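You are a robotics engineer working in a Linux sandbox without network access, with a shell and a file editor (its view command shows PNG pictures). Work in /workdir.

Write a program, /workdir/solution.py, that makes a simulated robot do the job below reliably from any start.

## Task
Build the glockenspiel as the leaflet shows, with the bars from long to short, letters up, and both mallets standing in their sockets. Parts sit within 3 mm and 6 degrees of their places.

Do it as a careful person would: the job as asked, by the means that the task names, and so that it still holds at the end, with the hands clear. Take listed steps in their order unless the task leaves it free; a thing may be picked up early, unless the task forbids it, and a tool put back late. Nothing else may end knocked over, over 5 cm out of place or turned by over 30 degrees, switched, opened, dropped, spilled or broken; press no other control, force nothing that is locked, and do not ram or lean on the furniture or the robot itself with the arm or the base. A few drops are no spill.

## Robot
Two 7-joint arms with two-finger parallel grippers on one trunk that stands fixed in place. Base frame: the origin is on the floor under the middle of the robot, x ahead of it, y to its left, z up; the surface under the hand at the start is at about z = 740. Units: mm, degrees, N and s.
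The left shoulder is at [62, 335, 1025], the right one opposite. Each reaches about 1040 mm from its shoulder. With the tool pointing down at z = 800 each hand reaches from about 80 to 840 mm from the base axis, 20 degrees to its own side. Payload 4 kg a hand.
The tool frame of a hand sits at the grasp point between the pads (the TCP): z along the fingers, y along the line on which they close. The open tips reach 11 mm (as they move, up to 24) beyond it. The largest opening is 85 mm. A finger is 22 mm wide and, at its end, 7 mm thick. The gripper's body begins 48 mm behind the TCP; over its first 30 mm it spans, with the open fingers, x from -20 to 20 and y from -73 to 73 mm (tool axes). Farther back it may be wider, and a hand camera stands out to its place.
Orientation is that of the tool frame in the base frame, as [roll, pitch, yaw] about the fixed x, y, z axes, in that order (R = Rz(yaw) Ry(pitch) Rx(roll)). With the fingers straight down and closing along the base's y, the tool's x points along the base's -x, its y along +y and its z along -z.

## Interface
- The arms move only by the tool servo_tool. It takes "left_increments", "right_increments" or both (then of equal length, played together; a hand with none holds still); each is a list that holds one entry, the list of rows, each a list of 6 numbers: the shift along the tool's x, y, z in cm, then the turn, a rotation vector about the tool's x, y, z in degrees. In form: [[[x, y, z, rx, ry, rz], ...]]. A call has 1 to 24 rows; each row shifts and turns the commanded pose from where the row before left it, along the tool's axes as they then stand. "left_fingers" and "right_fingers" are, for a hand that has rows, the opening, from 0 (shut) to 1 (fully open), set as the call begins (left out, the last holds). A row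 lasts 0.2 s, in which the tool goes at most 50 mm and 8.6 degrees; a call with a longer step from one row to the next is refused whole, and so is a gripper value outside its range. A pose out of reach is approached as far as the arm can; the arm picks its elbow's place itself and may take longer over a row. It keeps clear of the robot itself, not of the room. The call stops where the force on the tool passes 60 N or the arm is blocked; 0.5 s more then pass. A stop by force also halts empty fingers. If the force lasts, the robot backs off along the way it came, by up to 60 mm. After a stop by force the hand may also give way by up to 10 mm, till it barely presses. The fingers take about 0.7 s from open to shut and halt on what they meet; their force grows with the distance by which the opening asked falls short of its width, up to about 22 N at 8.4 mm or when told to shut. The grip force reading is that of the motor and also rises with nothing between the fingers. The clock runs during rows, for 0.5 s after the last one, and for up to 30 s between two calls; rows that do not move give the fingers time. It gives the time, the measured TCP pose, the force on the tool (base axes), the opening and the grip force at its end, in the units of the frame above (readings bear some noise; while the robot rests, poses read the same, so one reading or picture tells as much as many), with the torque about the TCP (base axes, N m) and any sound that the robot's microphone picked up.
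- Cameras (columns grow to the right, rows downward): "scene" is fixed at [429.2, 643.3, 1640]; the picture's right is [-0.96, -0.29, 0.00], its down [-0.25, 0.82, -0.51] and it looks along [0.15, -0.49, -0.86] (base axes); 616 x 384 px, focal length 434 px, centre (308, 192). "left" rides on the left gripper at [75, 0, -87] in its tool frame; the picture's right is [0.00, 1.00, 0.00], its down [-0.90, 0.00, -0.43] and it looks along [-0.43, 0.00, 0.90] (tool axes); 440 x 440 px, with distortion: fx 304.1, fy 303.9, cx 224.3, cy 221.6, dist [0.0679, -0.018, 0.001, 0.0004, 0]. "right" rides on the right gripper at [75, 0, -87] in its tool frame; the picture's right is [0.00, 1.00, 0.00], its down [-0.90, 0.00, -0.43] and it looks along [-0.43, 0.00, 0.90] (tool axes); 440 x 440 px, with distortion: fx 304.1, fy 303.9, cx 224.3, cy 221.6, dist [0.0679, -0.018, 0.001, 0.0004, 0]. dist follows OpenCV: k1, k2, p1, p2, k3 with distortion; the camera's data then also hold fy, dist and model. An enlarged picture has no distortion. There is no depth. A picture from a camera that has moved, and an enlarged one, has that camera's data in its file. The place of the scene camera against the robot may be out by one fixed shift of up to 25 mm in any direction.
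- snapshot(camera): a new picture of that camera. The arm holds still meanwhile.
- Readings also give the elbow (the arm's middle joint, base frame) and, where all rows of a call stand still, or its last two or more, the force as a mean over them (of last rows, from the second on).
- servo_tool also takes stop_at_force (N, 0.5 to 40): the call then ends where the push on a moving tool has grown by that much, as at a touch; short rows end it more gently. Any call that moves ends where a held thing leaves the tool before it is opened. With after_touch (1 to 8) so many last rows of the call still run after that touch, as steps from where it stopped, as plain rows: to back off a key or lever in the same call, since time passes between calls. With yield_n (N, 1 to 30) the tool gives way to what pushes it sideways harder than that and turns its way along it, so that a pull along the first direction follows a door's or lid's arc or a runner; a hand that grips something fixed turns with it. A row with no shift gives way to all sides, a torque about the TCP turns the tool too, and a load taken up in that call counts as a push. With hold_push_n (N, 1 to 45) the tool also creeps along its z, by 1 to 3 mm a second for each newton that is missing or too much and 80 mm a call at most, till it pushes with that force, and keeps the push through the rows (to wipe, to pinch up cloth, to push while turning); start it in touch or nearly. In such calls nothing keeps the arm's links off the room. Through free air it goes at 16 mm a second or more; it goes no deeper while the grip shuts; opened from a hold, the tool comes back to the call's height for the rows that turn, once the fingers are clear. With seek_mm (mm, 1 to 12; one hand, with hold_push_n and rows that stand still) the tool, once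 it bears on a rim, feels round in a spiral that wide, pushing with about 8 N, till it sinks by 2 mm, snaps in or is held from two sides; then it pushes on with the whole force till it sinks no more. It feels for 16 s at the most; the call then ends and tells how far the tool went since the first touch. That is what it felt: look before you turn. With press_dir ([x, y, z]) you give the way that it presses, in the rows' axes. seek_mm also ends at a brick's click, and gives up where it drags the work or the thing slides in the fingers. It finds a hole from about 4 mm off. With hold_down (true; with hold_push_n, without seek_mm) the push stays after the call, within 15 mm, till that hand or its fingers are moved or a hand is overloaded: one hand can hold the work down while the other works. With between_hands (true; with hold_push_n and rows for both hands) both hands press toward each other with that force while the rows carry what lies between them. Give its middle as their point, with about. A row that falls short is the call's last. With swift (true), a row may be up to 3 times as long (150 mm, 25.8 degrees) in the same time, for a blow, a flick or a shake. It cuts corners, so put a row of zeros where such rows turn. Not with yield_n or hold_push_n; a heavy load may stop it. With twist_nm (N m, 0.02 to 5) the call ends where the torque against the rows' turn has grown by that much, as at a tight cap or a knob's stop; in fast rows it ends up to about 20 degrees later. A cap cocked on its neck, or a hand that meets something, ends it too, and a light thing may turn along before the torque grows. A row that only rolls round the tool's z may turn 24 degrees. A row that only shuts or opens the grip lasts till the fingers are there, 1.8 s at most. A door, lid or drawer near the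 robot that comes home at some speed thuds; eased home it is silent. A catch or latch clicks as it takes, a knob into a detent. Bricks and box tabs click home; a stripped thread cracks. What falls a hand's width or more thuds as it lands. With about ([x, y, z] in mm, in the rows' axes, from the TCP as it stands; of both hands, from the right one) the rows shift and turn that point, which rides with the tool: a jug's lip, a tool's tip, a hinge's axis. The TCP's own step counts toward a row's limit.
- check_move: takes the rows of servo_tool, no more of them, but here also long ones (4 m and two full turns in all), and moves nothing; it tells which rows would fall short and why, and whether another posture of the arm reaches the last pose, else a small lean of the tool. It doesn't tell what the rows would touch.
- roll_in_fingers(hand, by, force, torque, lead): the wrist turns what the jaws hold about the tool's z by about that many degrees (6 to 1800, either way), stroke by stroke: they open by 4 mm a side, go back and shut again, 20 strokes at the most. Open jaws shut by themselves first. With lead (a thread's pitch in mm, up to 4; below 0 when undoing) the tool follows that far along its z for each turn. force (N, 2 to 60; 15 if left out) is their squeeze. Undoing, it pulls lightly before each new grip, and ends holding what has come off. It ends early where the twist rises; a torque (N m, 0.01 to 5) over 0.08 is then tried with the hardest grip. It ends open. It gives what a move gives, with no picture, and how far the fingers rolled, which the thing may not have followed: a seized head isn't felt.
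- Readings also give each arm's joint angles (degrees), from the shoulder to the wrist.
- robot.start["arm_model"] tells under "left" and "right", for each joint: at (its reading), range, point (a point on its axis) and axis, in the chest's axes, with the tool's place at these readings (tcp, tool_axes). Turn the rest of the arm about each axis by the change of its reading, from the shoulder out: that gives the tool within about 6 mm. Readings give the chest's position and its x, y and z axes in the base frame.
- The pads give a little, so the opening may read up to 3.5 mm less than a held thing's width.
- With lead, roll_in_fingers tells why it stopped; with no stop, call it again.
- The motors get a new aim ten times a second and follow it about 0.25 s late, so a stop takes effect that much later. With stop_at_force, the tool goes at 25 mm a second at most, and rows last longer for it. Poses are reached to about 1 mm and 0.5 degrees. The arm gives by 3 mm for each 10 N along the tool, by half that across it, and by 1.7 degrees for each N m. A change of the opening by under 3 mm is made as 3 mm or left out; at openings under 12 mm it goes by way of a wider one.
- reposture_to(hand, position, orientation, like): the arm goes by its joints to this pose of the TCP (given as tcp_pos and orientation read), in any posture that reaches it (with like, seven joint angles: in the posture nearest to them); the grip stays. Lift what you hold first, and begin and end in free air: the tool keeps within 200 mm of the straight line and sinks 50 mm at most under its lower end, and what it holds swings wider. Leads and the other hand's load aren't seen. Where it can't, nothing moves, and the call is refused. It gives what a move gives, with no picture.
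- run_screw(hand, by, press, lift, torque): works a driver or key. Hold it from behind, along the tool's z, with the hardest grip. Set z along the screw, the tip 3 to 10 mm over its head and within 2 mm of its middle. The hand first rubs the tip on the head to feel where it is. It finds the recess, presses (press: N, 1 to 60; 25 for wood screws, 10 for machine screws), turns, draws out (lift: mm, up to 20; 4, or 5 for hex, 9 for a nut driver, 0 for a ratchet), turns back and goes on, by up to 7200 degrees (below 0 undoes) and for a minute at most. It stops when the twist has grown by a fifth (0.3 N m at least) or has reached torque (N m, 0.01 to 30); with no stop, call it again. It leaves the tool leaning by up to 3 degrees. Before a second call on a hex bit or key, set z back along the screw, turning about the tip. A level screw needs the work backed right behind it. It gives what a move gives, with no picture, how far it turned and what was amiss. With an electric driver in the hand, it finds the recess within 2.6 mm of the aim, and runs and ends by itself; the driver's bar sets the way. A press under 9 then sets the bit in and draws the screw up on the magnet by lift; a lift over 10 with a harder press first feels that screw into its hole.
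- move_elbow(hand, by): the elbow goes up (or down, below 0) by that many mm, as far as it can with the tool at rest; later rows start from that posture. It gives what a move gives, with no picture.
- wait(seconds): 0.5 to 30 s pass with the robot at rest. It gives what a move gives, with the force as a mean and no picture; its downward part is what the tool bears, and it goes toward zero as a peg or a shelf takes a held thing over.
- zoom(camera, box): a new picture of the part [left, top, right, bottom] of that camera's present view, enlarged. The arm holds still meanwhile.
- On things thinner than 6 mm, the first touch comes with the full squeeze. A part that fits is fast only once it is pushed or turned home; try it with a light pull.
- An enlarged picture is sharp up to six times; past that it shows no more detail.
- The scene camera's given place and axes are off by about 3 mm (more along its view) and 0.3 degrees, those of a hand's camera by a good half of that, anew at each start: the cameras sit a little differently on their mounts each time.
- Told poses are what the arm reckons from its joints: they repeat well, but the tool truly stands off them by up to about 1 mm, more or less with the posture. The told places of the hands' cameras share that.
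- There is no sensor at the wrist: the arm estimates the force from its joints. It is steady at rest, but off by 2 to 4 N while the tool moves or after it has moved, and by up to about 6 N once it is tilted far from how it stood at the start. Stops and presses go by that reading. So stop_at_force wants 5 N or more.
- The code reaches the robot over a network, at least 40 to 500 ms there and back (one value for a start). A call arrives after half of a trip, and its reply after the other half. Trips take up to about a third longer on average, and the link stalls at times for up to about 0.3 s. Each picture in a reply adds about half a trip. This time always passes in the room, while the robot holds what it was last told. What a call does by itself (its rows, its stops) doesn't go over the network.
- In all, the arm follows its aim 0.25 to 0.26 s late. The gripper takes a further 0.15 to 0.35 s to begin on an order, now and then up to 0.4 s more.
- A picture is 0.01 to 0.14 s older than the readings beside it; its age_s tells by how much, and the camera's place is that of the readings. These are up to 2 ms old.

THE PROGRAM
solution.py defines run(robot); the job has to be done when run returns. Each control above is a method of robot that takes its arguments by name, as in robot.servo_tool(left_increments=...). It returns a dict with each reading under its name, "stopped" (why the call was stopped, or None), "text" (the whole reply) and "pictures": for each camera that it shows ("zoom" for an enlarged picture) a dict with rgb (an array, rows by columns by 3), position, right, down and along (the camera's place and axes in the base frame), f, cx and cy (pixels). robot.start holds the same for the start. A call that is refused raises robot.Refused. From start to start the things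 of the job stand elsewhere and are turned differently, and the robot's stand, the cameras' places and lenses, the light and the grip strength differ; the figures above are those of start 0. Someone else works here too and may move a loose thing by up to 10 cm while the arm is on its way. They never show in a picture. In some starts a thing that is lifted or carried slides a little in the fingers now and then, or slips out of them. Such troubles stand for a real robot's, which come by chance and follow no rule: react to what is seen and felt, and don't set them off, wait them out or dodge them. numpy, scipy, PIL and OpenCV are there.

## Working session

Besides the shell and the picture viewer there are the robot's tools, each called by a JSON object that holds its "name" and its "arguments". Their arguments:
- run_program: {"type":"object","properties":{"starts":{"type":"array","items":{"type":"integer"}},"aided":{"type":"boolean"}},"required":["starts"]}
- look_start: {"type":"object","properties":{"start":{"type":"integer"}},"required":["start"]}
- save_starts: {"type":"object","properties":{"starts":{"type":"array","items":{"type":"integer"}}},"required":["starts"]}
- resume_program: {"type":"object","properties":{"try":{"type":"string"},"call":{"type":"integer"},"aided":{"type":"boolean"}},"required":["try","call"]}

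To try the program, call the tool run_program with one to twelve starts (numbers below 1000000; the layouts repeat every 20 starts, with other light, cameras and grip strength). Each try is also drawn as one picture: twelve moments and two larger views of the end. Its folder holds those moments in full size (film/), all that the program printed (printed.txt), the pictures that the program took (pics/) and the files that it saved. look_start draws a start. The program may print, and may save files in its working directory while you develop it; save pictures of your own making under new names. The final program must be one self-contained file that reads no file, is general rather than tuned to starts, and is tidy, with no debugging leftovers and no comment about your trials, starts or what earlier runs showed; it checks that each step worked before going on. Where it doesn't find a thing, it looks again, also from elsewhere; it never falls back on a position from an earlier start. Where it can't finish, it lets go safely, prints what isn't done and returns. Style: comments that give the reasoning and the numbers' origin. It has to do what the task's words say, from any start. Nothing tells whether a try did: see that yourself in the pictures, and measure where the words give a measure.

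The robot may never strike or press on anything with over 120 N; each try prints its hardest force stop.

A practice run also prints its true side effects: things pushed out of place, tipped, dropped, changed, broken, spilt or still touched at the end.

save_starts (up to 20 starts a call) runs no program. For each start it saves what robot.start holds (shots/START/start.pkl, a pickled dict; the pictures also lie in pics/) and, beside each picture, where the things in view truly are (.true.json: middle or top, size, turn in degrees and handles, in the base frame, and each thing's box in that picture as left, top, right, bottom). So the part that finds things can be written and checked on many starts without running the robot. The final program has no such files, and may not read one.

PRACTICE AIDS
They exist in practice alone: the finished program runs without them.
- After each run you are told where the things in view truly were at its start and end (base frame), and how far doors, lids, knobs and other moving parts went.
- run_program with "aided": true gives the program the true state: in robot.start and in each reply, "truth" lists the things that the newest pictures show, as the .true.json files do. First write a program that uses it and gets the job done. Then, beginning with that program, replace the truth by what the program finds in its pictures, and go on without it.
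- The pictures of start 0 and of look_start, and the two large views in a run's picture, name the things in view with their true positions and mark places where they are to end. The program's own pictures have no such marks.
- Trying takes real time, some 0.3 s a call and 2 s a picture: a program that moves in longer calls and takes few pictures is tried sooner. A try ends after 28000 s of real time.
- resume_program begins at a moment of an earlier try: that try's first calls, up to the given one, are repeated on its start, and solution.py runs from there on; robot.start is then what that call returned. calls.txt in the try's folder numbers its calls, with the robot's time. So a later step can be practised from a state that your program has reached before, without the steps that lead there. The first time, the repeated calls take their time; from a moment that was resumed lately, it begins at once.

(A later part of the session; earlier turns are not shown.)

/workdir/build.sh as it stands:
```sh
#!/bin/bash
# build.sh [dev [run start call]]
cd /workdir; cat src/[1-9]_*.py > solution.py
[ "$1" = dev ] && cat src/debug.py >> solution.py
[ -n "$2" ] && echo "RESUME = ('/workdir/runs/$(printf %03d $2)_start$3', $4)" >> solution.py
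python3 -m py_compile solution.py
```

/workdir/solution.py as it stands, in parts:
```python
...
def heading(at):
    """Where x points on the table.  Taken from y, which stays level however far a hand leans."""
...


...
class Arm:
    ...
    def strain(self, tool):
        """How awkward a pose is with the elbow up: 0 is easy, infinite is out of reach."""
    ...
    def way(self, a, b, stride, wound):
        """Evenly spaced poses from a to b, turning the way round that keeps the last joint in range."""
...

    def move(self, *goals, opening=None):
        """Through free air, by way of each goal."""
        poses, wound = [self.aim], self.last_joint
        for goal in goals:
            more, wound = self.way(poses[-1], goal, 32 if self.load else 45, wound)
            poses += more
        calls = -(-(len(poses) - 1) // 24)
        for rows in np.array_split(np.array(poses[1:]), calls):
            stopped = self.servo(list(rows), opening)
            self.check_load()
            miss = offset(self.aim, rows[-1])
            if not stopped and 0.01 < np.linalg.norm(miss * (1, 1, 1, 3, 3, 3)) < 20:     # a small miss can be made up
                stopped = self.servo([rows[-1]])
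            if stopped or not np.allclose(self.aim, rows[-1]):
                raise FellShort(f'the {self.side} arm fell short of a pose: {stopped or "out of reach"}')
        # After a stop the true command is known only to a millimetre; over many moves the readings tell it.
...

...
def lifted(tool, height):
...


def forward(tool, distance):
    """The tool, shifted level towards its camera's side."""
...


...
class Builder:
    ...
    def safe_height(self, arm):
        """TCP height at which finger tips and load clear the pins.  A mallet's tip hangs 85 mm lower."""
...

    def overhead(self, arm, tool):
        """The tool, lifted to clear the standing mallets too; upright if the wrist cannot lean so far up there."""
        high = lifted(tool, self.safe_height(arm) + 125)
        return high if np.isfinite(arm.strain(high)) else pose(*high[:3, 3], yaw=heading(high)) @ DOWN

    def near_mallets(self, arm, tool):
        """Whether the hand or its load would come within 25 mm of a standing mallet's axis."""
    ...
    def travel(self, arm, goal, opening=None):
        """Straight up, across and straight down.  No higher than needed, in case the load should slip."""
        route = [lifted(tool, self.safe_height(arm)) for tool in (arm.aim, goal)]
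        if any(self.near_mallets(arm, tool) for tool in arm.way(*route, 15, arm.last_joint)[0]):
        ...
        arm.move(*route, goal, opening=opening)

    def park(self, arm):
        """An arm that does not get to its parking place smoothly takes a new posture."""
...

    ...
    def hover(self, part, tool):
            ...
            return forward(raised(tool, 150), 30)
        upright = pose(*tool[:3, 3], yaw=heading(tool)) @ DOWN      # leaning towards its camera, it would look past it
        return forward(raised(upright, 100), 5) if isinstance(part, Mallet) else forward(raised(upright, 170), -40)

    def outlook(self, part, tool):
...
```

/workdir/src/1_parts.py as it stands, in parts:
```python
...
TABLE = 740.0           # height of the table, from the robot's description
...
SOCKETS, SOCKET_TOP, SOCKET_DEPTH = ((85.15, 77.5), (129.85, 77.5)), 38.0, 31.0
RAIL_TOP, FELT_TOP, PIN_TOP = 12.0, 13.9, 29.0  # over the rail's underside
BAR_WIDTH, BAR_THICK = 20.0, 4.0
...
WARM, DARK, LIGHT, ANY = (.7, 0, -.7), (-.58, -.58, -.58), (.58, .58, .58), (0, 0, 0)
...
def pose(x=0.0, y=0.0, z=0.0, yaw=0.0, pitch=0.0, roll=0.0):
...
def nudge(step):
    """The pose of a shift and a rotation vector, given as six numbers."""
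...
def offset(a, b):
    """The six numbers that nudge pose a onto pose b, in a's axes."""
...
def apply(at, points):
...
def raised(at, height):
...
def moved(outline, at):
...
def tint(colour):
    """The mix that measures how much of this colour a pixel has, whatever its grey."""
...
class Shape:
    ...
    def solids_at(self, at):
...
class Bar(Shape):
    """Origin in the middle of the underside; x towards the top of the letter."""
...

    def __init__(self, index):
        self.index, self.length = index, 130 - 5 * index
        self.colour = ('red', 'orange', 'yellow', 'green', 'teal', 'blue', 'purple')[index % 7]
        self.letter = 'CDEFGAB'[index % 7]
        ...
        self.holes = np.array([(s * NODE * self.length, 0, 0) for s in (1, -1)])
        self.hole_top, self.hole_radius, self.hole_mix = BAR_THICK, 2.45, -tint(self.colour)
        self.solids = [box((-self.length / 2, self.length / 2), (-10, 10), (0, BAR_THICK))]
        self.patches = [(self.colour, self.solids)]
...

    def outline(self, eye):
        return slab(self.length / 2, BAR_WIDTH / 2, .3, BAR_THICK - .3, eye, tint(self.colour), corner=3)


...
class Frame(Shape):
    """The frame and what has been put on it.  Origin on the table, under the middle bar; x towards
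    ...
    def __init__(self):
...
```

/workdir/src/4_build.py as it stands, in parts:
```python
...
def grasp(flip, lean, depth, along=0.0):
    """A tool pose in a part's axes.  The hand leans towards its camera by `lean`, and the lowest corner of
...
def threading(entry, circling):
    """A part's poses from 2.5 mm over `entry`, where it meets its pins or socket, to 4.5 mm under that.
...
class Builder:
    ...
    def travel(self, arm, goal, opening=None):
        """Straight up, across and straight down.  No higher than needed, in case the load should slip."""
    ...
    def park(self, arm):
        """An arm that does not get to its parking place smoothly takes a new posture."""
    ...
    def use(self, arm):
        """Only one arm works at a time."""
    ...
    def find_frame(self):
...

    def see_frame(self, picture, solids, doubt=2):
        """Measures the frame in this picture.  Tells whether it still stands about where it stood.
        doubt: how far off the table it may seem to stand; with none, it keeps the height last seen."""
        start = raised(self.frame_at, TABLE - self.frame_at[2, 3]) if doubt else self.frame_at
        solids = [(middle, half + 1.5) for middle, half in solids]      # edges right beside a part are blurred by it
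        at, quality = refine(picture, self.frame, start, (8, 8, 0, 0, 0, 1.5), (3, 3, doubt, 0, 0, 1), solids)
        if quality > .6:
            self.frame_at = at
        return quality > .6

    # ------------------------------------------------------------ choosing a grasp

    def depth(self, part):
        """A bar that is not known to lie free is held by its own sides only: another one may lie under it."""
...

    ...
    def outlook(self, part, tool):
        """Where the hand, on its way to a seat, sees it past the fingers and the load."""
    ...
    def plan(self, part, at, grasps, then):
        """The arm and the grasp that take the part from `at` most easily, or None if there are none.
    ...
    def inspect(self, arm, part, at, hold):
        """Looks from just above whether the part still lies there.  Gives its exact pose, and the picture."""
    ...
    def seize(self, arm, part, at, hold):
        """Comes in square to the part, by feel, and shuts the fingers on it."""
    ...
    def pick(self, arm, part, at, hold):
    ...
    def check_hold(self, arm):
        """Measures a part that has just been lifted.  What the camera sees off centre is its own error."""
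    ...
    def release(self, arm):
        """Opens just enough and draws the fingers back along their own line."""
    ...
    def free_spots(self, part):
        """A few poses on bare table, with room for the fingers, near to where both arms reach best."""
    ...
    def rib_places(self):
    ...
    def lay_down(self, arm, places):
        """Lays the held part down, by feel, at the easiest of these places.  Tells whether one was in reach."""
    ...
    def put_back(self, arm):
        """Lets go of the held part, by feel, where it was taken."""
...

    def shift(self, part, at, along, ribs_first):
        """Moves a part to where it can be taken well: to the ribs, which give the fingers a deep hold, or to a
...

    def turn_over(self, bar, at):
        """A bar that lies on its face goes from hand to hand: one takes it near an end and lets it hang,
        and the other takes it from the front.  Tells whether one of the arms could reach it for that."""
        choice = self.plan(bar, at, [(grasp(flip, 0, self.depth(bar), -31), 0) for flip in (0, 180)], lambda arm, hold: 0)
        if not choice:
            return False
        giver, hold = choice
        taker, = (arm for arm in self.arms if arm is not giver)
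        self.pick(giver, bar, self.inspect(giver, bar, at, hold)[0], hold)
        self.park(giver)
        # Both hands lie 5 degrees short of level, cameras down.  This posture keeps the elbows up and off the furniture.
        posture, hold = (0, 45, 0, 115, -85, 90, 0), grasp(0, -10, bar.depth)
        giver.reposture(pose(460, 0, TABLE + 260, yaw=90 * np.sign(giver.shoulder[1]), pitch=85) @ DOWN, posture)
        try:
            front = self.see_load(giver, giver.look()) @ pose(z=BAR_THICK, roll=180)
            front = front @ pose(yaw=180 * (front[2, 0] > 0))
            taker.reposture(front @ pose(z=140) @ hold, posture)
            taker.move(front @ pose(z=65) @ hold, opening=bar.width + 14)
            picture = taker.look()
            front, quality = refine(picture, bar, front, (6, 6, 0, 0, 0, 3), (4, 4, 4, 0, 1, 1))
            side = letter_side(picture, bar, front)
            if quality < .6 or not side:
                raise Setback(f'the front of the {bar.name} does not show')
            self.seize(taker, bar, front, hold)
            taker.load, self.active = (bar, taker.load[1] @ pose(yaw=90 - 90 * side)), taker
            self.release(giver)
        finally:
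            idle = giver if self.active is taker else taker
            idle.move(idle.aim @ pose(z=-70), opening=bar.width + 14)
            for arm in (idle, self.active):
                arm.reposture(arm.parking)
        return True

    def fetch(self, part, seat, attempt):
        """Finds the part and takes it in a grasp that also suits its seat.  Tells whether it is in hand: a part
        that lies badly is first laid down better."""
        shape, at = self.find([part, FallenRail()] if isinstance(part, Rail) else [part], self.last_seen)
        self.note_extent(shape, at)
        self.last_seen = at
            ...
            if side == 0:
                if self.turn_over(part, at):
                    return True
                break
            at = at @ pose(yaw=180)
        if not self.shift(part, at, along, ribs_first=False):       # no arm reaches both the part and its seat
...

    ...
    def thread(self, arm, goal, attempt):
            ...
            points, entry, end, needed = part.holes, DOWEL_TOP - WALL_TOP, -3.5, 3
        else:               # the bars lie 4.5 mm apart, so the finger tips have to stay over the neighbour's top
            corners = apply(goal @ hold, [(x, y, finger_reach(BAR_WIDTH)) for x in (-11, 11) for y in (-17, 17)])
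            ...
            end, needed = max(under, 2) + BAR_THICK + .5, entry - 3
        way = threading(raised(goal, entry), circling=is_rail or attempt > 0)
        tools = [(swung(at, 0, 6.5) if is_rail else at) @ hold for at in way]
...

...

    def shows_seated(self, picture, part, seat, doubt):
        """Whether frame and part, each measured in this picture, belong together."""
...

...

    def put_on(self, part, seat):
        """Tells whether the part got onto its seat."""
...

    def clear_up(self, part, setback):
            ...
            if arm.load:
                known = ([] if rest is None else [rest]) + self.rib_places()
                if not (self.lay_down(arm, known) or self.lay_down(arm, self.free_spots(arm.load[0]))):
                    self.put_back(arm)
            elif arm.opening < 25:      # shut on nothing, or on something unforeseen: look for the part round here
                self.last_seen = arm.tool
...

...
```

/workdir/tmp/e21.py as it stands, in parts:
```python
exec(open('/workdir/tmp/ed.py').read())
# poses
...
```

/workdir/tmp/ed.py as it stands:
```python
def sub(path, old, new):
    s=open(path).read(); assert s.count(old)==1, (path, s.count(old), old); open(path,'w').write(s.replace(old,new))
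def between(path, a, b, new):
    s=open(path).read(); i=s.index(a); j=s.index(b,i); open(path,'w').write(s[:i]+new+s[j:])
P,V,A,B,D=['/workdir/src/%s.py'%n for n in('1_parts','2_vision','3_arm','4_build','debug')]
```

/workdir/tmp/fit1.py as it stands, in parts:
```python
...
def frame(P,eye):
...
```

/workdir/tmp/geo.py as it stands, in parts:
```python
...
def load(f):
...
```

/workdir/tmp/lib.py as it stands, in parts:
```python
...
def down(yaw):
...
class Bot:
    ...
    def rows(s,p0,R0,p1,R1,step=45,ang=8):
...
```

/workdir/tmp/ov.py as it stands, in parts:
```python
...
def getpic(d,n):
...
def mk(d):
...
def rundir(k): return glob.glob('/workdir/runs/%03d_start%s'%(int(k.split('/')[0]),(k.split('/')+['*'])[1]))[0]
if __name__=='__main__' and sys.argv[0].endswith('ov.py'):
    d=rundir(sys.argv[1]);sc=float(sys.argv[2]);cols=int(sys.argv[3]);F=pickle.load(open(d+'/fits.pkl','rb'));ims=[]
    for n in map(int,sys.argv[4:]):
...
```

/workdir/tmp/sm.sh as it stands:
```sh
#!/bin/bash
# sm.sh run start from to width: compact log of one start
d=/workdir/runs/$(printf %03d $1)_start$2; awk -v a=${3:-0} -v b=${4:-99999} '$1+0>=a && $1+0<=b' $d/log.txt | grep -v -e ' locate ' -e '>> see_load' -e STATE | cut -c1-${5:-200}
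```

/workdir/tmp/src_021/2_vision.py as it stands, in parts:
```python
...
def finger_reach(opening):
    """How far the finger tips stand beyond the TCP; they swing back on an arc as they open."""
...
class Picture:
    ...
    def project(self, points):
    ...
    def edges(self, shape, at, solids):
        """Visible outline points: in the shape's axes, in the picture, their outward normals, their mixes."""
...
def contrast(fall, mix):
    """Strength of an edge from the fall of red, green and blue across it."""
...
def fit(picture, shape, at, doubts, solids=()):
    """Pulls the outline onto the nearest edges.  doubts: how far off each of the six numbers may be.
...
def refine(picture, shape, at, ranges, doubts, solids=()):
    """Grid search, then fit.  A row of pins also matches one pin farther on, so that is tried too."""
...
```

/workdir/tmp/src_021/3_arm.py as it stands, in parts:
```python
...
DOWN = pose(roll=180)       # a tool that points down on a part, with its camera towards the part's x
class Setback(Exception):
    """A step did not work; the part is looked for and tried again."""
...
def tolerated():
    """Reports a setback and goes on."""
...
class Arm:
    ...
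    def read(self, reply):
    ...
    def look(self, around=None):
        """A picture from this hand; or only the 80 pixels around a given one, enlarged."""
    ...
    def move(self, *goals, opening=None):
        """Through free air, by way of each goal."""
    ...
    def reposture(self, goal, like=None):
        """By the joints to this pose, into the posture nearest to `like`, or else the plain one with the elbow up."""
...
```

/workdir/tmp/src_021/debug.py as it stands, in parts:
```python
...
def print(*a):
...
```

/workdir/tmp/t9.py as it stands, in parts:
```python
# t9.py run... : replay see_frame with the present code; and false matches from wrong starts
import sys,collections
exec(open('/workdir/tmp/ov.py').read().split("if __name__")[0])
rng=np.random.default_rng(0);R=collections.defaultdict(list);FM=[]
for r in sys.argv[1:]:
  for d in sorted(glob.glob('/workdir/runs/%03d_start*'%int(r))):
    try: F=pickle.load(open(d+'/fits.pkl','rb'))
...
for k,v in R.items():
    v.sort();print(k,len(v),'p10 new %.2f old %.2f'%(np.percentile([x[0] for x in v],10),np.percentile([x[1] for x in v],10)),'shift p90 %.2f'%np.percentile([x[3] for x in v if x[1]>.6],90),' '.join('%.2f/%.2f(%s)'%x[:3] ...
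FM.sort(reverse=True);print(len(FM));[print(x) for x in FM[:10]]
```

View /workdir/tmp/a.png

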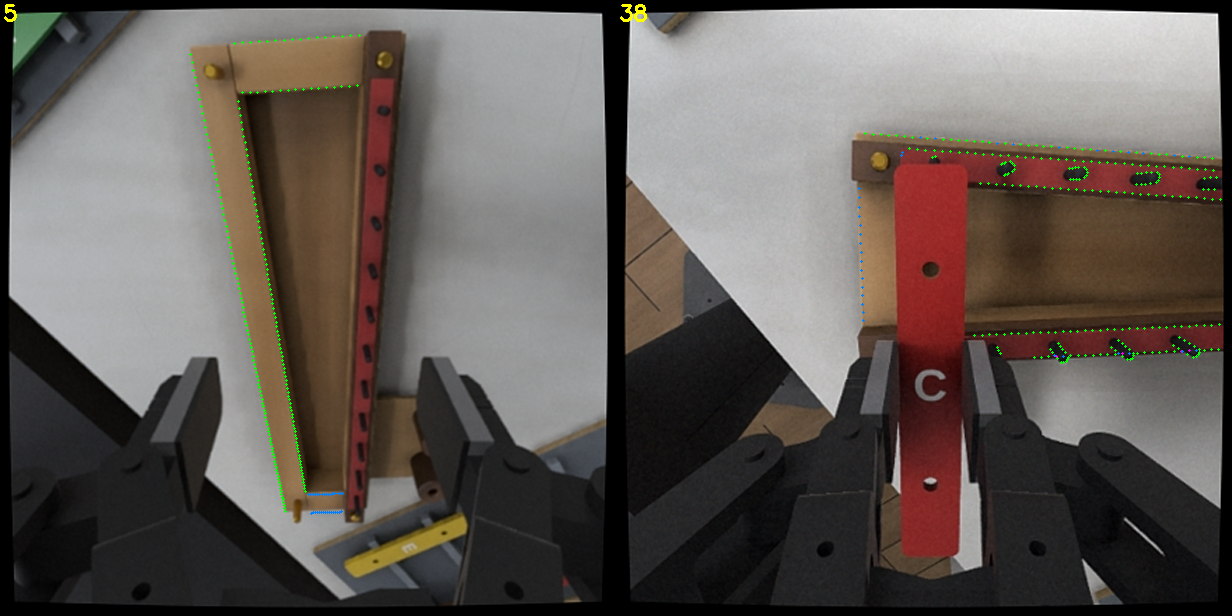

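```bash
cd /workdir && cat > tmp/t10.py <<'EOF'
import sys,collections
exec(open('/workdir/tmp/ov.py').read().split("if __name__")[0])
rng=np.random.default_rng(0);rows=collections.defaultdict(list)
class NoEnds(Frame):
    def outline(s,eye):
        o=Frame.outline(s,eye); return o[~((np.abs(o[:,6])>.999)&(np.abs(o[:,2]-30.3)<.01))]
class Ends(Frame):
    def outline(s,eye):
        o=Frame.outline(s,eye); return o[((np.abs(o[:,6])>.999)&(np.abs(o[:,2]-30.3)<.01))]
for r in (18,19,20,21):
  for d in sorted(glob.glob('/workdir/runs/%03d_start*'%int(r))):
    try: F=pickle.load(open(d+'/fits.pkl','rb'))
    except Exception: continue
    by=collections.defaultdict(list)
    for f in F:
        if f[1]=='see_frame' and f[0]: by[f[0]].append(f)
    for n,fs in by.items():
        f=max(fs,key=lambda f:f[5]);sh=mk(f[2]);k=len(sh.fitted)
        if k<1 or f[5]<.6 or (k>2 and rng.random()>.4): continue
        p=getpic(d,n);a=NoEnds();a.fitted=sh.fitted;b=Ends();b.fitted=sh.fitted
        at,q=fit(p,a,f[4],(3,3,3,.3,.3,1),f[6])
        if q<.7: continue
        points,uv,normal,mix=p.edges(b,at,f[6])
        if not len(points): continue
        ticks=np.arange(-5,5.01,.25)
        prof=cv2.remap(cv2.GaussianBlur(p.rgb,(0,0),.6),np.float32(uv[:,None]+normal[:,None]*ticks[:,None]),None,cv2.INTER_CUBIC)
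        st,ticks=contrast(prof[:,:-8]-prof[:,8:],mix[:,None]),ticks[4:-4];gap=ticks[st.argmax(1)]
        sl=np.transpose([((p.project(apply(at@nudge(s),points))-uv)*normal).sum(1)/.01 for s in np.eye(6)*.01])
        for x in (152.7,133,-133,-152.7):
            m=(np.abs(points[:,0]-x)<.5)&(st.max(1)>.04)
            if m.sum()>5: rows[x].append((np.median(sl[m,0]),np.median(sl[m,2]),np.median(gap[m])))
for x,v in rows.items():
    v=np.array(v);w=np.ones(len(v))
    for _ in range(10):
        c=np.linalg.lstsq(v[:,:2]*w[:,None],v[:,2]*w,rcond=None)[0];w=1/np.sqrt(1+((v[:,2]-v[:,:2]@c)/.4)**2)
    print(x,len(v),'dx %.2f dz %.2f'%tuple(c),'resid %.2f'%np.median(np.abs(v[:,2]-v[:,:2]@c)),'raw %.2f'%np.median(np.abs(v[:,2])))
EOF
python3 tmp/t10.py
```

```text
152.7 50 dx 0.01 dz -0.35 resid 0.17 raw 0.25
133 49 dx 0.10 dz -0.06 resid 0.30 raw 0.25
-133 16 dx 0.25 dz 0.54 resid 0.26 raw 0.50
-152.7 65 dx 0.00 dz 0.15 resid 0.28 raw 0.25
```

```bash
cd /workdir && cat > tmp/t11.py <<'EOF'
import sys,collections
exec(open('/workdir/tmp/ov.py').read().split("if __name__")[0])
for tag in '21/9:8 20/18:15 19/13:5 19/16:5 20/13:15 21/13:8 21/7:8 19/7:5 19/17:5 19/7:10 19/13:18 21/7:38'.split():
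    r,n=tag.split(':');n=int(n);d=rundir(r);F=pickle.load(open(d+'/fits.pkl','rb'));p=getpic(d,n)
    f=max([f for f in F if f[0]==n and f[1]=='see_frame'],key=lambda f:f[5]);sh=mk(f[2]);s=tag+' z %.1f eye %s'%(f[4][2,3],np.round(apply(np.linalg.inv(f[4]),p.eye)))
    for db in ((3,3,0,0,0,1),(3,3,3,0,0,1),(3,3,3,.3,.3,1),(3,3,3,1,1,1)):
        at,q=fit(p,sh,f[4],db,f[6]);at,q=fit(p,sh,at,db,f[6]);s+=' | %.2f %s'%(q,np.round(offset(f[4],at)[[0,2,3,4]],2))
    print(s)
EOF
python3 tmp/t11.py
```

```text
21/9:8 z 741.3 eye [-128.    9.  257.] | 0.49 [-0.06 -0.    0.    0.  ] | 0.73 [-0.05 -1.76  0.   -0.  ] | 0.79 [-0.16 -3.24  0.15 -0.73] | 0.80 [-0.19 -3.93  0.18 -1.14]
20/18:15 z 741.0 eye [-126.    8.  247.] | 0.50 [-0.03 -0.    0.    0.  ] | 1.00 [-0.07 -1.34  0.   -0.  ] | 1.00 [-0.09 -0.85  0.35  0.22] | 1.00 [-0.09 -0.63  1.81  0.31]
19/13:5 z 741.2 eye [-128.    8.  253.] | 0.50 [-0.03 -0.    0.    0.  ] | 0.84 [-0.16 -2.36  0.   -0.  ] | 0.94 [ 0.25 -4.75  0.17 -0.98] | 0.94 [-0.04 -4.62  0.75 -1.08]
19/16:5 z 741.0 eye [-125.    6.  253.] | 0.50 [-0.01 -0.    0.    0.  ] | 1.00 [-0.13 -1.75  0.   -0.  ] | 1.00 [-0.13 -1.71  0.31  0.02] | 0.93 [-0.16 -0.55  2.02  0.54]
20/13:15 z 741.0 eye [-128.    6.  250.] | 0.50 [-0.02 -0.    0.    0.  ] | 0.96 [-0.16 -2.08  0.   -0.  ] | 0.98 [ 0.22 -4.6   0.19 -1.01] | 0.97 [-0.11 -4.68  0.44 -1.21]
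21/13:8 z 741.3 eye [-128.    7.  254.] | 0.50 [-0.02 -0.    0.    0.  ] | 0.94 [-0.15 -2.25  0.   -0.  ] | 0.97 [ 0.18 -4.61  0.25 -0.99] | 0.96 [ 0.05 -4.51  1.08 -1.02]
21/7:8 z 740.4 eye [-124.    7.  252.] | 0.55 [-0.02 -0.    0.    0.  ] | 0.92 [-0.07 -0.55  0.    0.  ] | 0.94 [-0.09 -0.3   0.15  0.35] | 0.94 [-0.09 -0.27  0.69  0.36]
19/7:5 z 740.6 eye [-124.    7.  251.] | 0.58 [-0.04 -0.    0.    0.  ] | 0.82 [-0.07 -0.45  0.    0.  ] | 0.95 [-0.13 -0.44  0.19  0.36] | 0.94 [-0.13 -0.39  0.93  0.37]
19/17:5 z 740.0 eye [126.  -9. 250.] | 0.62 [-0.07 -0.   -0.   -0.  ] | 0.76 [ 0.04 -0.83  0.   -0.  ] | 0.97 [ 0.14 -0.82 -0.28 -0.53] | 0.97 [ 0.16 -0.39 -1.15 -0.72]
19/7:10 z 741.1 eye [-126.   -6.  252.] | 0.59 [ 0.02 -0.   -0.    0.  ] | 0.75 [ 0.08 -1.44  0.    0.  ] | 0.76 [-0.19 -0.59 -0.24  0.5 ] | 0.77 [-0.23 -0.27 -0.67  0.62]
19/13:18 z 741.0 eye [-129.   -7.  249.] | 0.59 [-0.04 -0.   -0.    0.  ] | 0.71 [-0.01 -1.64  0.    0.  ] | 0.76 [-0.22 -0.94 -0.47  0.41] | 0.76 [-0.21 -0.96 -0.64  0.41]
21/7:38 z 738.9 eye [-123.   26.  207.] | 0.97 [ 0.31 -0.    0.    0.  ] | 0.65 [ 0.54 -0.57  0.    0.  ] | 0.96 [-0.16 -0.6   0.83  0.5 ] | 0.96 [-0.27 -0.74  1.01  0.64]
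```

```bash
cd /workdir && cat > tmp/t12.py <<'EOF'
# replay shows_seated
import sys,collections
exec(open('/workdir/tmp/ov.py').read().split("if __name__")[0])
R=collections.defaultdict(list);rng=np.random.default_rng(0)
for r in sys.argv[1:]:
  for d in sorted(glob.glob('/workdir/runs/%03d_start*'%int(r))):
    try: F=pickle.load(open(d+'/fits.pkl','rb'))
    except Exception: continue
    for g in F:
        if g[1]!='shows_seated' or not g[0]: continue
        n=g[0];fs=[f for f in F if f[0]==n and f[1]=='see_frame'];f=max(fs,key=lambda f:f[5]);sh=mk(f[2]);part=mk(g[2]);k=len(sh.fitted)
        kind=type(part).__name__
        if kind=='Bar' and rng.random()>.5: continue
        seat=np.linalg.inv(f[4])@g[3]
        if kind=='Mallet':
            x,y=min(SOCKETS,key=lambda s:np.linalg.norm(seat[:2,3]-s));seat=pose(x,y,SOCKET_TOP-SOCKET_DEPTH+100,pitch=-90)
        p=getpic(d,n);tag=d.split('/')[-1].replace('_start','/').lstrip('0')+':%d'%n
        at,q=fit(p,sh,raised(f[4],TABLE-f[4][2,3]),(3,3,2,0,0,1),f[6])
        wanted,solids=at@seat,sh.solids_at(at)
        if kind=='Mallet': a,q2=refine(p,part,wanted,(0,4,4,0,2,2),(2,2,2,0,1,1),solids);pts=[part.tip,part.head]
        else: a,q2=fit(p,part,wanted,(2,2,2,2,2,1),solids);pts=part.holes
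        R[kind].append((q,q2,np.linalg.norm(apply(a,pts)-apply(wanted,pts),axis=1).max(),tag))
for k,v in R.items():
    print(k,len(v))
    for i,s in ((0,1),(1,1),(2,-1)): print('  ',['frame q','part q','err'][i],' '.join('%.2f(%s)'%(x[i],x[3]) for x in sorted(v,key=lambda x:s*x[i])[:8]))
EOF
python3 tmp/t12.py 18 19 20 21
```

```text
Rail 28
   frame q 0.71(19/13:18) 0.72(20/13:25) 0.73(19/11:13) 0.73(21/9:8) 0.75(19/7:10) 0.76(19/10:5) 0.76(19/16:10) 0.78(20/18:28)
   part q 0.78(19/17:7) 0.81(19/17:13) 0.83(19/10:10) 0.83(19/11:6) 0.85(19/13:18) 0.86(18/14:44) 0.87(21/13:8) 0.87(19/7:10)
   err 3.46(19/11:13) 3.14(19/17:7) 2.16(18/1:12) 2.00(21/13:8) 1.92(20/13:15) 1.86(19/13:5) 1.59(18/14:13) 1.53(20/13:25)
Bar 49
   frame q 0.74(20/18:381) 0.74(21/8:254) 0.76(19/17:80) 0.77(21/8:240) 0.81(19/16:65) 0.83(19/17:28) 0.83(19/17:50) 0.83(19/11:63)
   part q 0.80(19/10:15) 0.86(21/7:172) 0.89(19/10:65) 0.89(19/13:80) 0.89(19/15:69) 0.89(19/16:65) 0.89(19/7:40) 0.89(21/8:254)
   err 7.34(20/18:277) 3.14(20/18:305) 2.54(19/16:55) 2.53(19/16:45) 2.44(20/18:64) 2.44(20/18:381) 2.41(19/15:69) 2.24(19/16:60)
Mallet 24
   frame q 0.68(19/16:83) 0.68(19/16:71) 0.68(21/8:483) 0.69(20/18:409) 0.70(21/7:201) 0.74(19/13:91) 0.75(19/10:71) 0.79(19/11:74)
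   part q 0.00(21/7:231) 0.12(19/17:99) 0.62(19/15:82) 0.76(21/8:483) 0.77(21/8:260) 0.81(21/8:261) 0.83(19/11:86) 0.86(19/17:86)
   err 9.88(21/8:262) 9.49(19/10:71) 8.53(21/8:261) 8.40(21/8:483) 7.65(21/8:260) 7.50(19/10:83) 6.57(20/18:423) 6.47(19/17:99)
```

```bash
cd /workdir && cat > tmp/e1.py <<'EOF'
exec(open('/workdir/tmp/ed.py').read())
between(B, "    def see_frame(self", "    # ------------------------------------------------------------ choosing a grasp", '''    def see_frame(self, picture, solids, doubt=2):
        """Measures the frame in this picture.  Tells whether it still stands about where it stood.
        doubt: how far off the table it may seem to stand."""
        start = raised(self.frame_at, TABLE - self.frame_at[2, 3])
        solids = [(middle, half + 1.5) for middle, half in solids]      # edges right beside a part are blurred by it
        at, quality = refine(picture, self.frame, start, (8, 8, 0, 0, 0, 1.5), (3, 3, doubt, 0, 0, 1), solids)
        if quality > .55:       # some pins farther on, up to half of its outline still matches
            self.frame_at = at
        return quality > .55

''')
between(B, "    def shows_seated(self", "    def put_on(self", '''    def shows_seated(self, picture, part, seat):
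        """Whether frame and part, each measured in this picture, belong together."""
        if not self.see_frame(picture, part.solids_at(self.frame_at @ seat)):
            return False
        wanted, solids = self.frame_at @ seat, self.frame.solids_at(self.frame_at)
        if isinstance(part, Mallet):    # its distance hardly shows, but it can stand upright nowhere else
            at, quality = refine(picture, part, wanted, (0, 4, 4, 0, 2, 2), (2, 2, 2, 0, 1, 1), solids)
            points, room = [part.tip, part.head], 15
        else:
            at, quality = fit(picture, part, wanted, (2, 2, 2, 2, 2, 1), solids)
            points, room = part.holes, 4.5      # a part that has missed its pins lies 15 mm high or 5 mm aside
        return quality > .55 and (np.linalg.norm(apply(at, points) - apply(wanted, points), axis=1) < room).all()

    def seated(self, arm, part, seat):
        """Lets go and tells whether the part stays on its seat.  A no is checked from another side, and once
        more in case the frame has moved."""
        view, self.last_seen = np.linalg.inv(self.frame_at) @ self.outlook(part, arm.aim), self.frame_at @ seat
        if isinstance(part, Mallet):
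            self.standing.append(seat)
        with tolerated():
            self.release(arm)
            for tool in (view, raised(view, 30) @ pose(y=20)):
                arm.move(self.frame_at @ tool, opening=60)
                if self.shows_seated(arm.look(), part, seat):
                    return True
        self.find_frame()
        self.use(arm)
        self.travel(arm, self.frame_at @ view)
        return self.shows_seated(arm.look(), part, seat)

''')
between(B, "        else:               # the bars lie 4.5 mm apart", "        way = threading(raised", '''        else:               # the bars lie 4.5 mm apart, so the finger on the last one's side has to stay over its top
            corners = apply(hold, [(x, y, finger_reach(BAR_WIDTH)) for x in (-11, 11) for y in (-17, 17)])
            under = TABLE + part.seat[2, 3] - apply(goal, corners[corners[:, 1] > 0])[:, 2].min()
            points, entry, end = part.holes, PIN_TOP - FELT_TOP, max(under, 2) + BAR_THICK + .5
            needed = max(entry - 3, end + 2)
''')
# handover
sub(P, """    def __init__(self, index):
        self.index, self.length = index, 130 - 5 * index
""", """    def __init__(self, index, backlit=False):
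        self.index, self.length = index, 130 - 5 * index
""")
sub(P, """        self.hole_top, self.hole_radius, self.hole_mix = BAR_THICK, 2.45, -tint(self.colour)
""", """        self.mix = np.array(ANY) if backlit else tint(self.colour)
        self.hole_top, self.hole_radius, self.hole_mix = BAR_THICK, 2.45, -self.mix
""")
sub(P, "BAR_THICK - .3, eye, tint(self.colour), corner=3)", "BAR_THICK - .3, eye, self.mix, corner=3)")
between(B, "    def turn_over(self", "    def fetch(self", '''    def turn_over(self, bar, at):
        """A bar that lies on its face goes from hand to hand: one takes it near an end and lets it hang, and the
        other takes it from the front and lays it down.  Tells whether one of the arms could reach it for that."""
        choice = self.plan(bar, at, [(grasp(flip, 0, self.depth(bar), -31), 0) for flip in (0, 180)], lambda arm, hold: 0)
        if not choice:
            return False
        giver, hold = choice
        taker, = (arm for arm in self.arms if arm is not giver)
        self.pick(giver, bar, self.inspect(giver, bar, at, hold)[0], hold)
        self.check_hold(giver)
        self.park(giver)
        # Both hands lie 5 degrees short of level, cameras down.  This posture keeps the elbows up and off the furniture.
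        posture, hold = (0, 45, 0, 115, -85, 90, 0), grasp(0, -10, bar.depth)
        try:
            giver.move(raised(giver.aim, 60))
            giver.reposture(pose(460, 0, TABLE + 260, yaw=90 * np.sign(giver.shoulder[1]), pitch=85) @ DOWN, posture)
            front = giver.tool @ giver.load[1] @ pose(z=BAR_THICK, roll=180)
            front = front @ pose(yaw=180 * (front[2, 0] > 0))
            taker.move(raised(taker.aim, 60))
            taker.reposture(front @ pose(z=140) @ hold, posture)
            taker.move(front @ pose(z=65) @ hold, opening=bar.width + 14)
            picture = taker.look()
            front, quality = max((refine(picture, Bar(bar.index, backlit), front, (6, 6, 0, 0, 0, 3), (4, 4, 4, 0, 1, 1))
                                  for backlit in (False, True)), key=lambda found: found[1])
            if quality < .5:
                raise Setback(f'the {bar.name} does not show to the other hand')
            self.seize(taker, bar, front, hold)
            self.active = taker
            self.release(giver)
        finally:
            idle = giver if self.active is taker else taker
            idle.move(idle.aim @ pose(z=-70), opening=bar.width + 14)
            for arm in (idle, self.active):
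                arm.reposture(arm.parking)
        self.set_aside(taker)
        return True

''')
sub(B, """                if self.turn_over(part, at):
                    return True
                break
""", """                if self.turn_over(part, at):
                    return False
                break
""")
sub(B, """    def shift(self, part, at""", """    def set_aside(self, arm, first=()):
        \"\"\"Frees the hand: at one of the given places or on the ribs, else on the table, else where the part came from.\"\"\"
        if not (self.lay_down(arm, [*first, *self.rib_places()]) or self.lay_down(arm, self.free_spots(arm.load[0]))):
            self.put_back(arm)

    def shift(self, part, at""")
sub(B, """                known = ([] if rest is None else [rest]) + self.rib_places()
                if not (self.lay_down(arm, known) or self.lay_down(arm, self.free_spots(arm.load[0]))):
                    self.put_back(arm)
""", """                self.set_aside(arm, [] if rest is None else [rest])
""")
EOF
python3 tmp/e1.py; ./build.sh; tmp/sm.sh 21 7 0 400 260 | grep -n -B12 -A6 "fell short" | cut -c1-250 | head -60
```

```text
125-  186   fit 16 inspect fallen pin rail q=0.65 [433.6 -204.7 767.5|-5.2 -6.1 64.2] moved [-0.22 -0.19 0.66 -1.88 0.15 -0.46]
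126-  186 >> pick right fallen pin rail  
127-  186 >> seize right fallen pin rail  
128-  187 servo 55 move r 4 [419.6 -177.7 822.9|173.7 -0.1 154.5] lag [0.11 -0.03 -0.37 0.28 0.12 -0.20] w 12.5 F [0.2, 0.7, 0.8] q [-2, 31, -29, 118, 22, 29, 112] ey -344  
129-  189 servo 56 follow r 6 [420.2 -175.7 800.7|173.3 0.0 154.5] lag [0.44 -0.52 -0.08 -0.12 0.02 -0.21] w 12.5 F [-0.4, -0.6, 2.2] q [0, 34, -26, 120, 24, 25, 110] ey -337  
130-  191 servo 57 follow r 7 [421.7 -174.7 791.0|173.2 0.0 154.5] lag [-0.48 -0.09 -0.27 -0.22 0.02 -0.21] w 12.5 F [-2.5, -1.5, 0.9] q [0, 35, -25, 120, 25, 23, 110] ey -332  
131-  193 servo 58 grip r 1 [421.6 -174.6 790.8|173.3 0.0 154.5] lag [-0.34 -0.07 -0.06 -0.12 0.02 -0.21] w 3.6 F [-2.5, -1.7, 0.8] q [0, 35, -25, 120, 25, 24, 110] ey -333  
132-  194 servo 59 move r 2 [421.2 -174.3 836.5|173.2 0.0 154.5] lag [0.15 0.11 -0.75 -0.22 0.02 -0.21] w 3.6 F [-1.4, 0.6, -0.5] q [-3, 30, -31, 117, 21, 32, 113] ey -349  
133-  194 >> lay_down right 
134-  199 servo 60 move r 22 [444.5 -250.0 854.7|176.0 -35.1 29.4] lag [-0.80 -1.53 -0.32 1.54 -0.61 -2.23] w 3.6 F [0.4, 0.0, -2.1] q [-40, 37, -60, 145, -44, -31, 71] ey -499  
135-  200 servo 61 move r 1 [448.2 -251.0 856.2|176.1 -35.2 26.6] lag [2.39 0.99 0.32 0.01 -0.67 0.05] w 3.6 F [1.5, 0.0, -2.0] q [-45, 59, -85, 144, -65, -59, 90] ey -592  
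136-  201 servo 62 move r 22 [448.2 -251.1 856.2|176.1 -35.2 26.7] lag [9.20 30.24 -77.47 96.26 -17.13 -75.87] w 3.6 F [1.3, 0.1, -2.0] q [-45, 58, -85, 144, -65, -59, 90] ey -592  
137:  201 PRINT the right arm fell short of a pose: out of reach
138-  201 >> lay_down right 
139-  202 servo 63 move r 23 [449.5 -250.8 856.5|176.3 -35.7 25.6] lag [9.32 28.99 -78.01 95.84 -17.31 -74.78] w 3.6 F [-0.4, -0.2, -1.5] q [-45, 59, -85, 145, -64, -59, 88] ey -591  
140:  202 PRINT the right arm fell short of a pose: out of reach
141-  202 >> park right
142-  203 servo 64 move r 4 [449.9 -251.2 980.0|176.3 -35.7 25.5] lag [0.15 0.53 0.14 -0.06 -0.01 0.08] w 3.6 F [-0.6, -0.7, -2.1] q [-61, 45, -108, 133, -99, -53, 116] ey -596  
143-  203 PRINT the right arm refused a posture: it found no way there; nothing moved
144-  203 PRINT the pin rail is still in hand
145-  203 >> lay_down right 
146-  208 servo 66 move r 23 [469.3 -324.3 820.4|179.5 -70.2 -96.6] lag [-0.57 -0.02 0.46 0.18 0.18 -0.25] w 3.6 F [-2.5, 3.0, -2.1] q [22, 67, -18, 85, -124, -100, 13] ey -185  
```

```bash
cd /workdir && cat > tmp/e1.py <<'EOF'
exec(open('/workdir/tmp/ed.py').read())
between(A, "    def move(self", "        calls = -(-", '''    def path(self, goals):
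        """The poses from the present aim by way of each goal."""
        poses, wound = [self.aim], self.last_joint
        for goal in goals:
            more, wound = self.way(poses[-1], goal, 32 if self.load else 45, wound)
            poses += more
        return poses[1:]

    def passable(self, goals):
        return all(np.isfinite(self.strain(tool)) for tool in self.path(goals))

    def move(self, *goals, opening=None):
        """Through free air, by way of each goal."""
        poses = self.path(goals)
''')
sub(A, """        calls = -(-(len(poses) - 1) // 24)
        for rows in np.array_split(np.array(poses[1:]), calls):
""", """        for rows in np.array_split(np.array(poses), -(-len(poses) // 24)):
""")
sub(B, """def forward(tool, distance):""", """def upright(tool):
    return pose(*tool[:3, 3], yaw=heading(tool)) @ DOWN


def forward(tool, distance):""")
sub(B, "        return high if np.isfinite(arm.strain(high)) else pose(*high[:3, 3], yaw=heading(high)) @ DOWN", "        return high if np.isfinite(arm.strain(high)) else upright(high)")
sub(B, """        upright = pose(*tool[:3, 3], yaw=heading(tool)) @ DOWN      # leaning towards its camera, it would look past it
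        return forward(raised(upright, 100), 5) if isinstance(part, Mallet) else forward(raised(upright, 170), -40)
""", """        tool = upright(tool)        # leaning towards its camera, it would look past it
        return forward(raised(tool, 100), 5) if isinstance(part, Mallet) else forward(raised(tool, 170), -40)
""")
between(B, "        route = [lifted(tool, self.safe_height(arm))", "    def park(self", '''        start, end = (lifted(tool, self.safe_height(arm)) for tool in (arm.aim, goal))
        between = []
        if any(self.near_mallets(arm, tool) for tool in arm.way(start, end, 15, arm.last_joint)[0]):
            between = [self.overhead(arm, start), self.overhead(arm, end)]
        elif not arm.passable([start, end]) and arm.passable([start, upright(start), upright(end), end]):
            between = [upright(start), upright(end)]    # turning while it leans, the wrist would pass its dead centre
        arm.move(start, *between, end, goal, opening=opening)

''')
EOF
python3 tmp/e1.py; ./build.sh; cat > tmp/t13.py <<'EOF'
import pickle
exec(open('/workdir/solution.py').read())
class R: start=pickle.load(open('/workdir/shots/7/start.pkl','rb'))
a=Arm(R,'right');a.aim=pose(421.2,-174.3,836.5,154.5,0,173.2);a.last_joint=113;a.load=1
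g=pose(469.3,-324.3,855,-96.6,-70.2,179.5)
print([round(a.strain(t),1) for t in a.path([lifted(a.aim,855),g])])
print([round(a.strain(t),1) for t in a.path([lifted(a.aim,855),upright(lifted(a.aim,855)),upright(g),g])])
EOF
python3 tmp/t13.py; tmp/sm.sh 21 7 190 260 200 | grep -E "servo|PRINT" | cut -c1-200 | tail -12
```

```text
[0.0, 0.0, 0.0, 0.0, 0.0, 0.0, 0.0, 0.0, 0.0, 0.0, 0.0, 0.0, np.float64(0.1), np.float64(0.3), np.float64(0.5), np.float64(0.7), np.float64(1.6), np.float64(3.0), np.float64(4.4), inf, inf, inf, inf, inf, inf, inf, inf, inf, inf, inf, np.float64(3.2), np.float64(2.1), np.float64(0.9), np.float64(0.5), np.float64(0.1), 0.0, 0.0, 0.0, 0.0, 0.0, 0.0, 0.0]
[0.0, 0.0, 0.0, 0.0, 0.0, 0.0, 0.0, 0.0, 0.0, 0.0, 0.0, 0.0, 0.0, 0.0, 0.0, 0.0, 0.0, 0.0, 0.0, 0.0, 0.0, 0.0, 0.0, 0.0, 0.0, 0.0, 0.0, 0.0, 0.0, 0.0, 0.0, 0.0, 0.0, 0.0, 0.0, 0.0, 0.0, 0.0, 0.0, 0.0, 0.0, 0.0, 0.0]
  210 servo 67 follow r 6 [469.3 -324.5 797.8|179.5 -70.2 -97.1] lag [0.82 -0.05 0.17 -0.29 0.18 -0.08] w 3.6 F [-2.2, 4.0, -1.4] q [23, 70, -17, 83, -124, -99, 12] ey -181  
  212 servo 68 follow r 8 [469.6 -324.0 789.8|179.6 -70.4 -97.2] lag [2.04 -0.28 -0.84 -0.28 0.38 -0.04] w 3.6 F [-2.1, 4.1, 2.2] q [23, 71, -17, 83, -123, -98, 12] ey -178  
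  214 servo 69 grip r 1 [469.1 -324.9 788.4|179.6 -70.4 -97.2] lag [1.06 0.10 0.53 -0.28 0.38 -0.04] w 14.0 F [-1.4, 3.9, -0.5] q [23, 71, -17, 83, -123, -98, 11] ey -179  
  214 servo 70 move r 1 [472.1 -301.4 796.8|179.6 -70.3 -97.2] lag [0.86 0.12 0.40 -0.28 0.28 -0.04] w 14.0 F [-2.7, 2.3, -3.2] q [25, 71, -18, 80, -125, -101, 13] ey -165  
  216 servo 71 move r 5 [472.5 -301.1 981.0|179.7 -69.9 -97.2] lag [1.00 -0.26 -0.17 -0.12 -0.18 -0.04] w 14.0 F [-0.6, 3.6, -3.2] q [30, 49, -8, 83, -131, -107, 30] ey -172  
  229 servo 73 move r 11 [488.0 -62.9 1043.9|179.8 0.0 0.1] lag [-0.93 -1.02 1.72 -0.20 0.00 -0.10] w 85.3 F [-1.1, -1.4, -0.4] q [27, 27, -7, 70, 3, 82, -34] ey -244  
  233 servo 75 move r 8 [468.7 -327.0 1045.4|179.8 0.0 0.1] lag [0.23 0.17 0.22 -0.20 0.00 -0.10] w 85.3 F [-0.2, 0.6, -0.3] q [0, 14, 0, 90, 0, 75, 0] ey -335  
  235 servo 77 move r 5 [468.8 -427.1 1045.4|179.8 0.0 0.1] lag [0.33 0.27 0.22 -0.20 0.00 -0.10] w 85.3 F [-0.3, 0.0, 0.5] q [-11, 15, 3, 88, 0, 76, 14] ey -357  
  254 servo 79 move r 6 [497.6 -331.8 929.2|179.7 -0.0 -6.9] lag [0.27 -0.25 0.85 -0.30 0.00 -0.04] w 27.6 F [0.6, -1.1, 1.7] q [0, 24, 1, 98, 0, 57, -6] ey -332  
  256 servo 81 move r 3 [466.9 -329.0 811.1|179.8 0.1 -6.9] lag [-0.42 0.24 0.95 -0.20 -0.10 -0.10] w 27.6 F [0.1, 0.5, 0.9] q [1, 32, 1, 112, 0, 35, -6] ey -330  
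  257 servo 82 follow r 6 [467.5 -329.0 790.1|179.8 0.0 -6.9] lag [0.17 0.17 -0.05 -0.20 0.00 -0.10] w 27.6 F [-0.6, -0.9, 2.7] q [1, 35, 1, 113, 0, 31, -6] ey -331  
  259 servo 83 follow r 7 [467.8 -328.9 779.9|179.8 0.0 -6.9] lag [0.46 0.03 0.15 -0.20 0.00 -0.10] w 27.6 F [-0.2, -1.3, 1.9] q [1, 36, 1, 113, -1, 29, -6] ey -330  
```

```bash
cd /workdir && cat > tmp/e1.py <<'EOF'
exec(open('/workdir/tmp/ed.py').read())
between(B, "        between = []\n", "    def park(self", '''        detour = [self.overhead(arm, start), self.overhead(arm, end)]
        if not any(self.near_mallets(arm, tool) for tool in arm.way(start, end, 15, arm.last_joint)[0]):
            detour = [upright(tool) for tool in detour]     # turning while it leans, the wrist may pass its dead centre
            if arm.passable([start, end]) or not arm.passable([start, *detour, end]):
                detour = []
        arm.move(start, *detour, end, goal, opening=opening)

''')
EOF
python3 tmp/e1.py; ./build.sh; grep -n "PRINT" runs/021_start8/log.txt | cut -c1-110 | head -30
```

```text
96:  140 PRINT the pin rail no longer lies where it was seen
168:  226 PRINT the pin rail slipped out of the fingers
317:  388 PRINT the 130 mm red bar is still in hand
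513:  570 PRINT the 120 mm yellow bar slipped out of the fingers
529:  593 PRINT the 120 mm yellow bar no longer lies where it was seen
608:  666 PRINT something is in the way of the fingers at the 120 mm yellow bar
641:  691 PRINT something is in the way of the fingers at the 120 mm yellow bar
670:  712 PRINT something is in the way of the fingers at the 120 mm yellow bar
703:  737 PRINT something is in the way of the fingers at the 120 mm yellow bar
732:  758 PRINT something is in the way of the fingers at the 120 mm yellow bar
763:  783 PRINT something is in the way of the fingers at the 120 mm yellow bar
792:  802 PRINT something is in the way of the fingers at the 120 mm yellow bar
826:  831 PRINT the fingers missed the 120 mm yellow bar
856:  852 PRINT something is in the way of the fingers at the 120 mm yellow bar
887:  879 PRINT something is in the way of the fingers at the 120 mm yellow bar
916:  900 PRINT something is in the way of the fingers at the 120 mm yellow bar
947:  924 PRINT something is in the way of the fingers at the 120 mm yellow bar
976:  946 PRINT something is in the way of the fingers at the 120 mm yellow bar
981:  949 PRINT FAILED 120 mm yellow bar
1192: 1141 PRINT the 100 mm purple bar is still in hand
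1249: 1198 PRINT the 100 mm purple bar is not to be made out in the fingers
1296: 1250 PRINT the 100 mm purple bar is not to be made out in the fingers
1343: 1302 PRINT the 100 mm purple bar is not to be made out in the fingers
1392: 1359 PRINT the 100 mm purple bar slipped out of the fingers
1432: 1401 PRINT the 100 mm purple bar is not to be made out in the fingers
1482: 1440 PRINT the right arm fell short of a pose: stopped in row 1 (right hand): the held thing left the to
1485: 1443 PRINT the 100 mm purple bar slipped out of the fingers
1523: 1489 PRINT the 100 mm purple bar is not to be made out in the fingers
1580: 1547 PRINT the 100 mm purple bar is not to be made out in the fingers
1627: 1602 PRINT the 100 mm purple bar is not to be made out in the fingers
```

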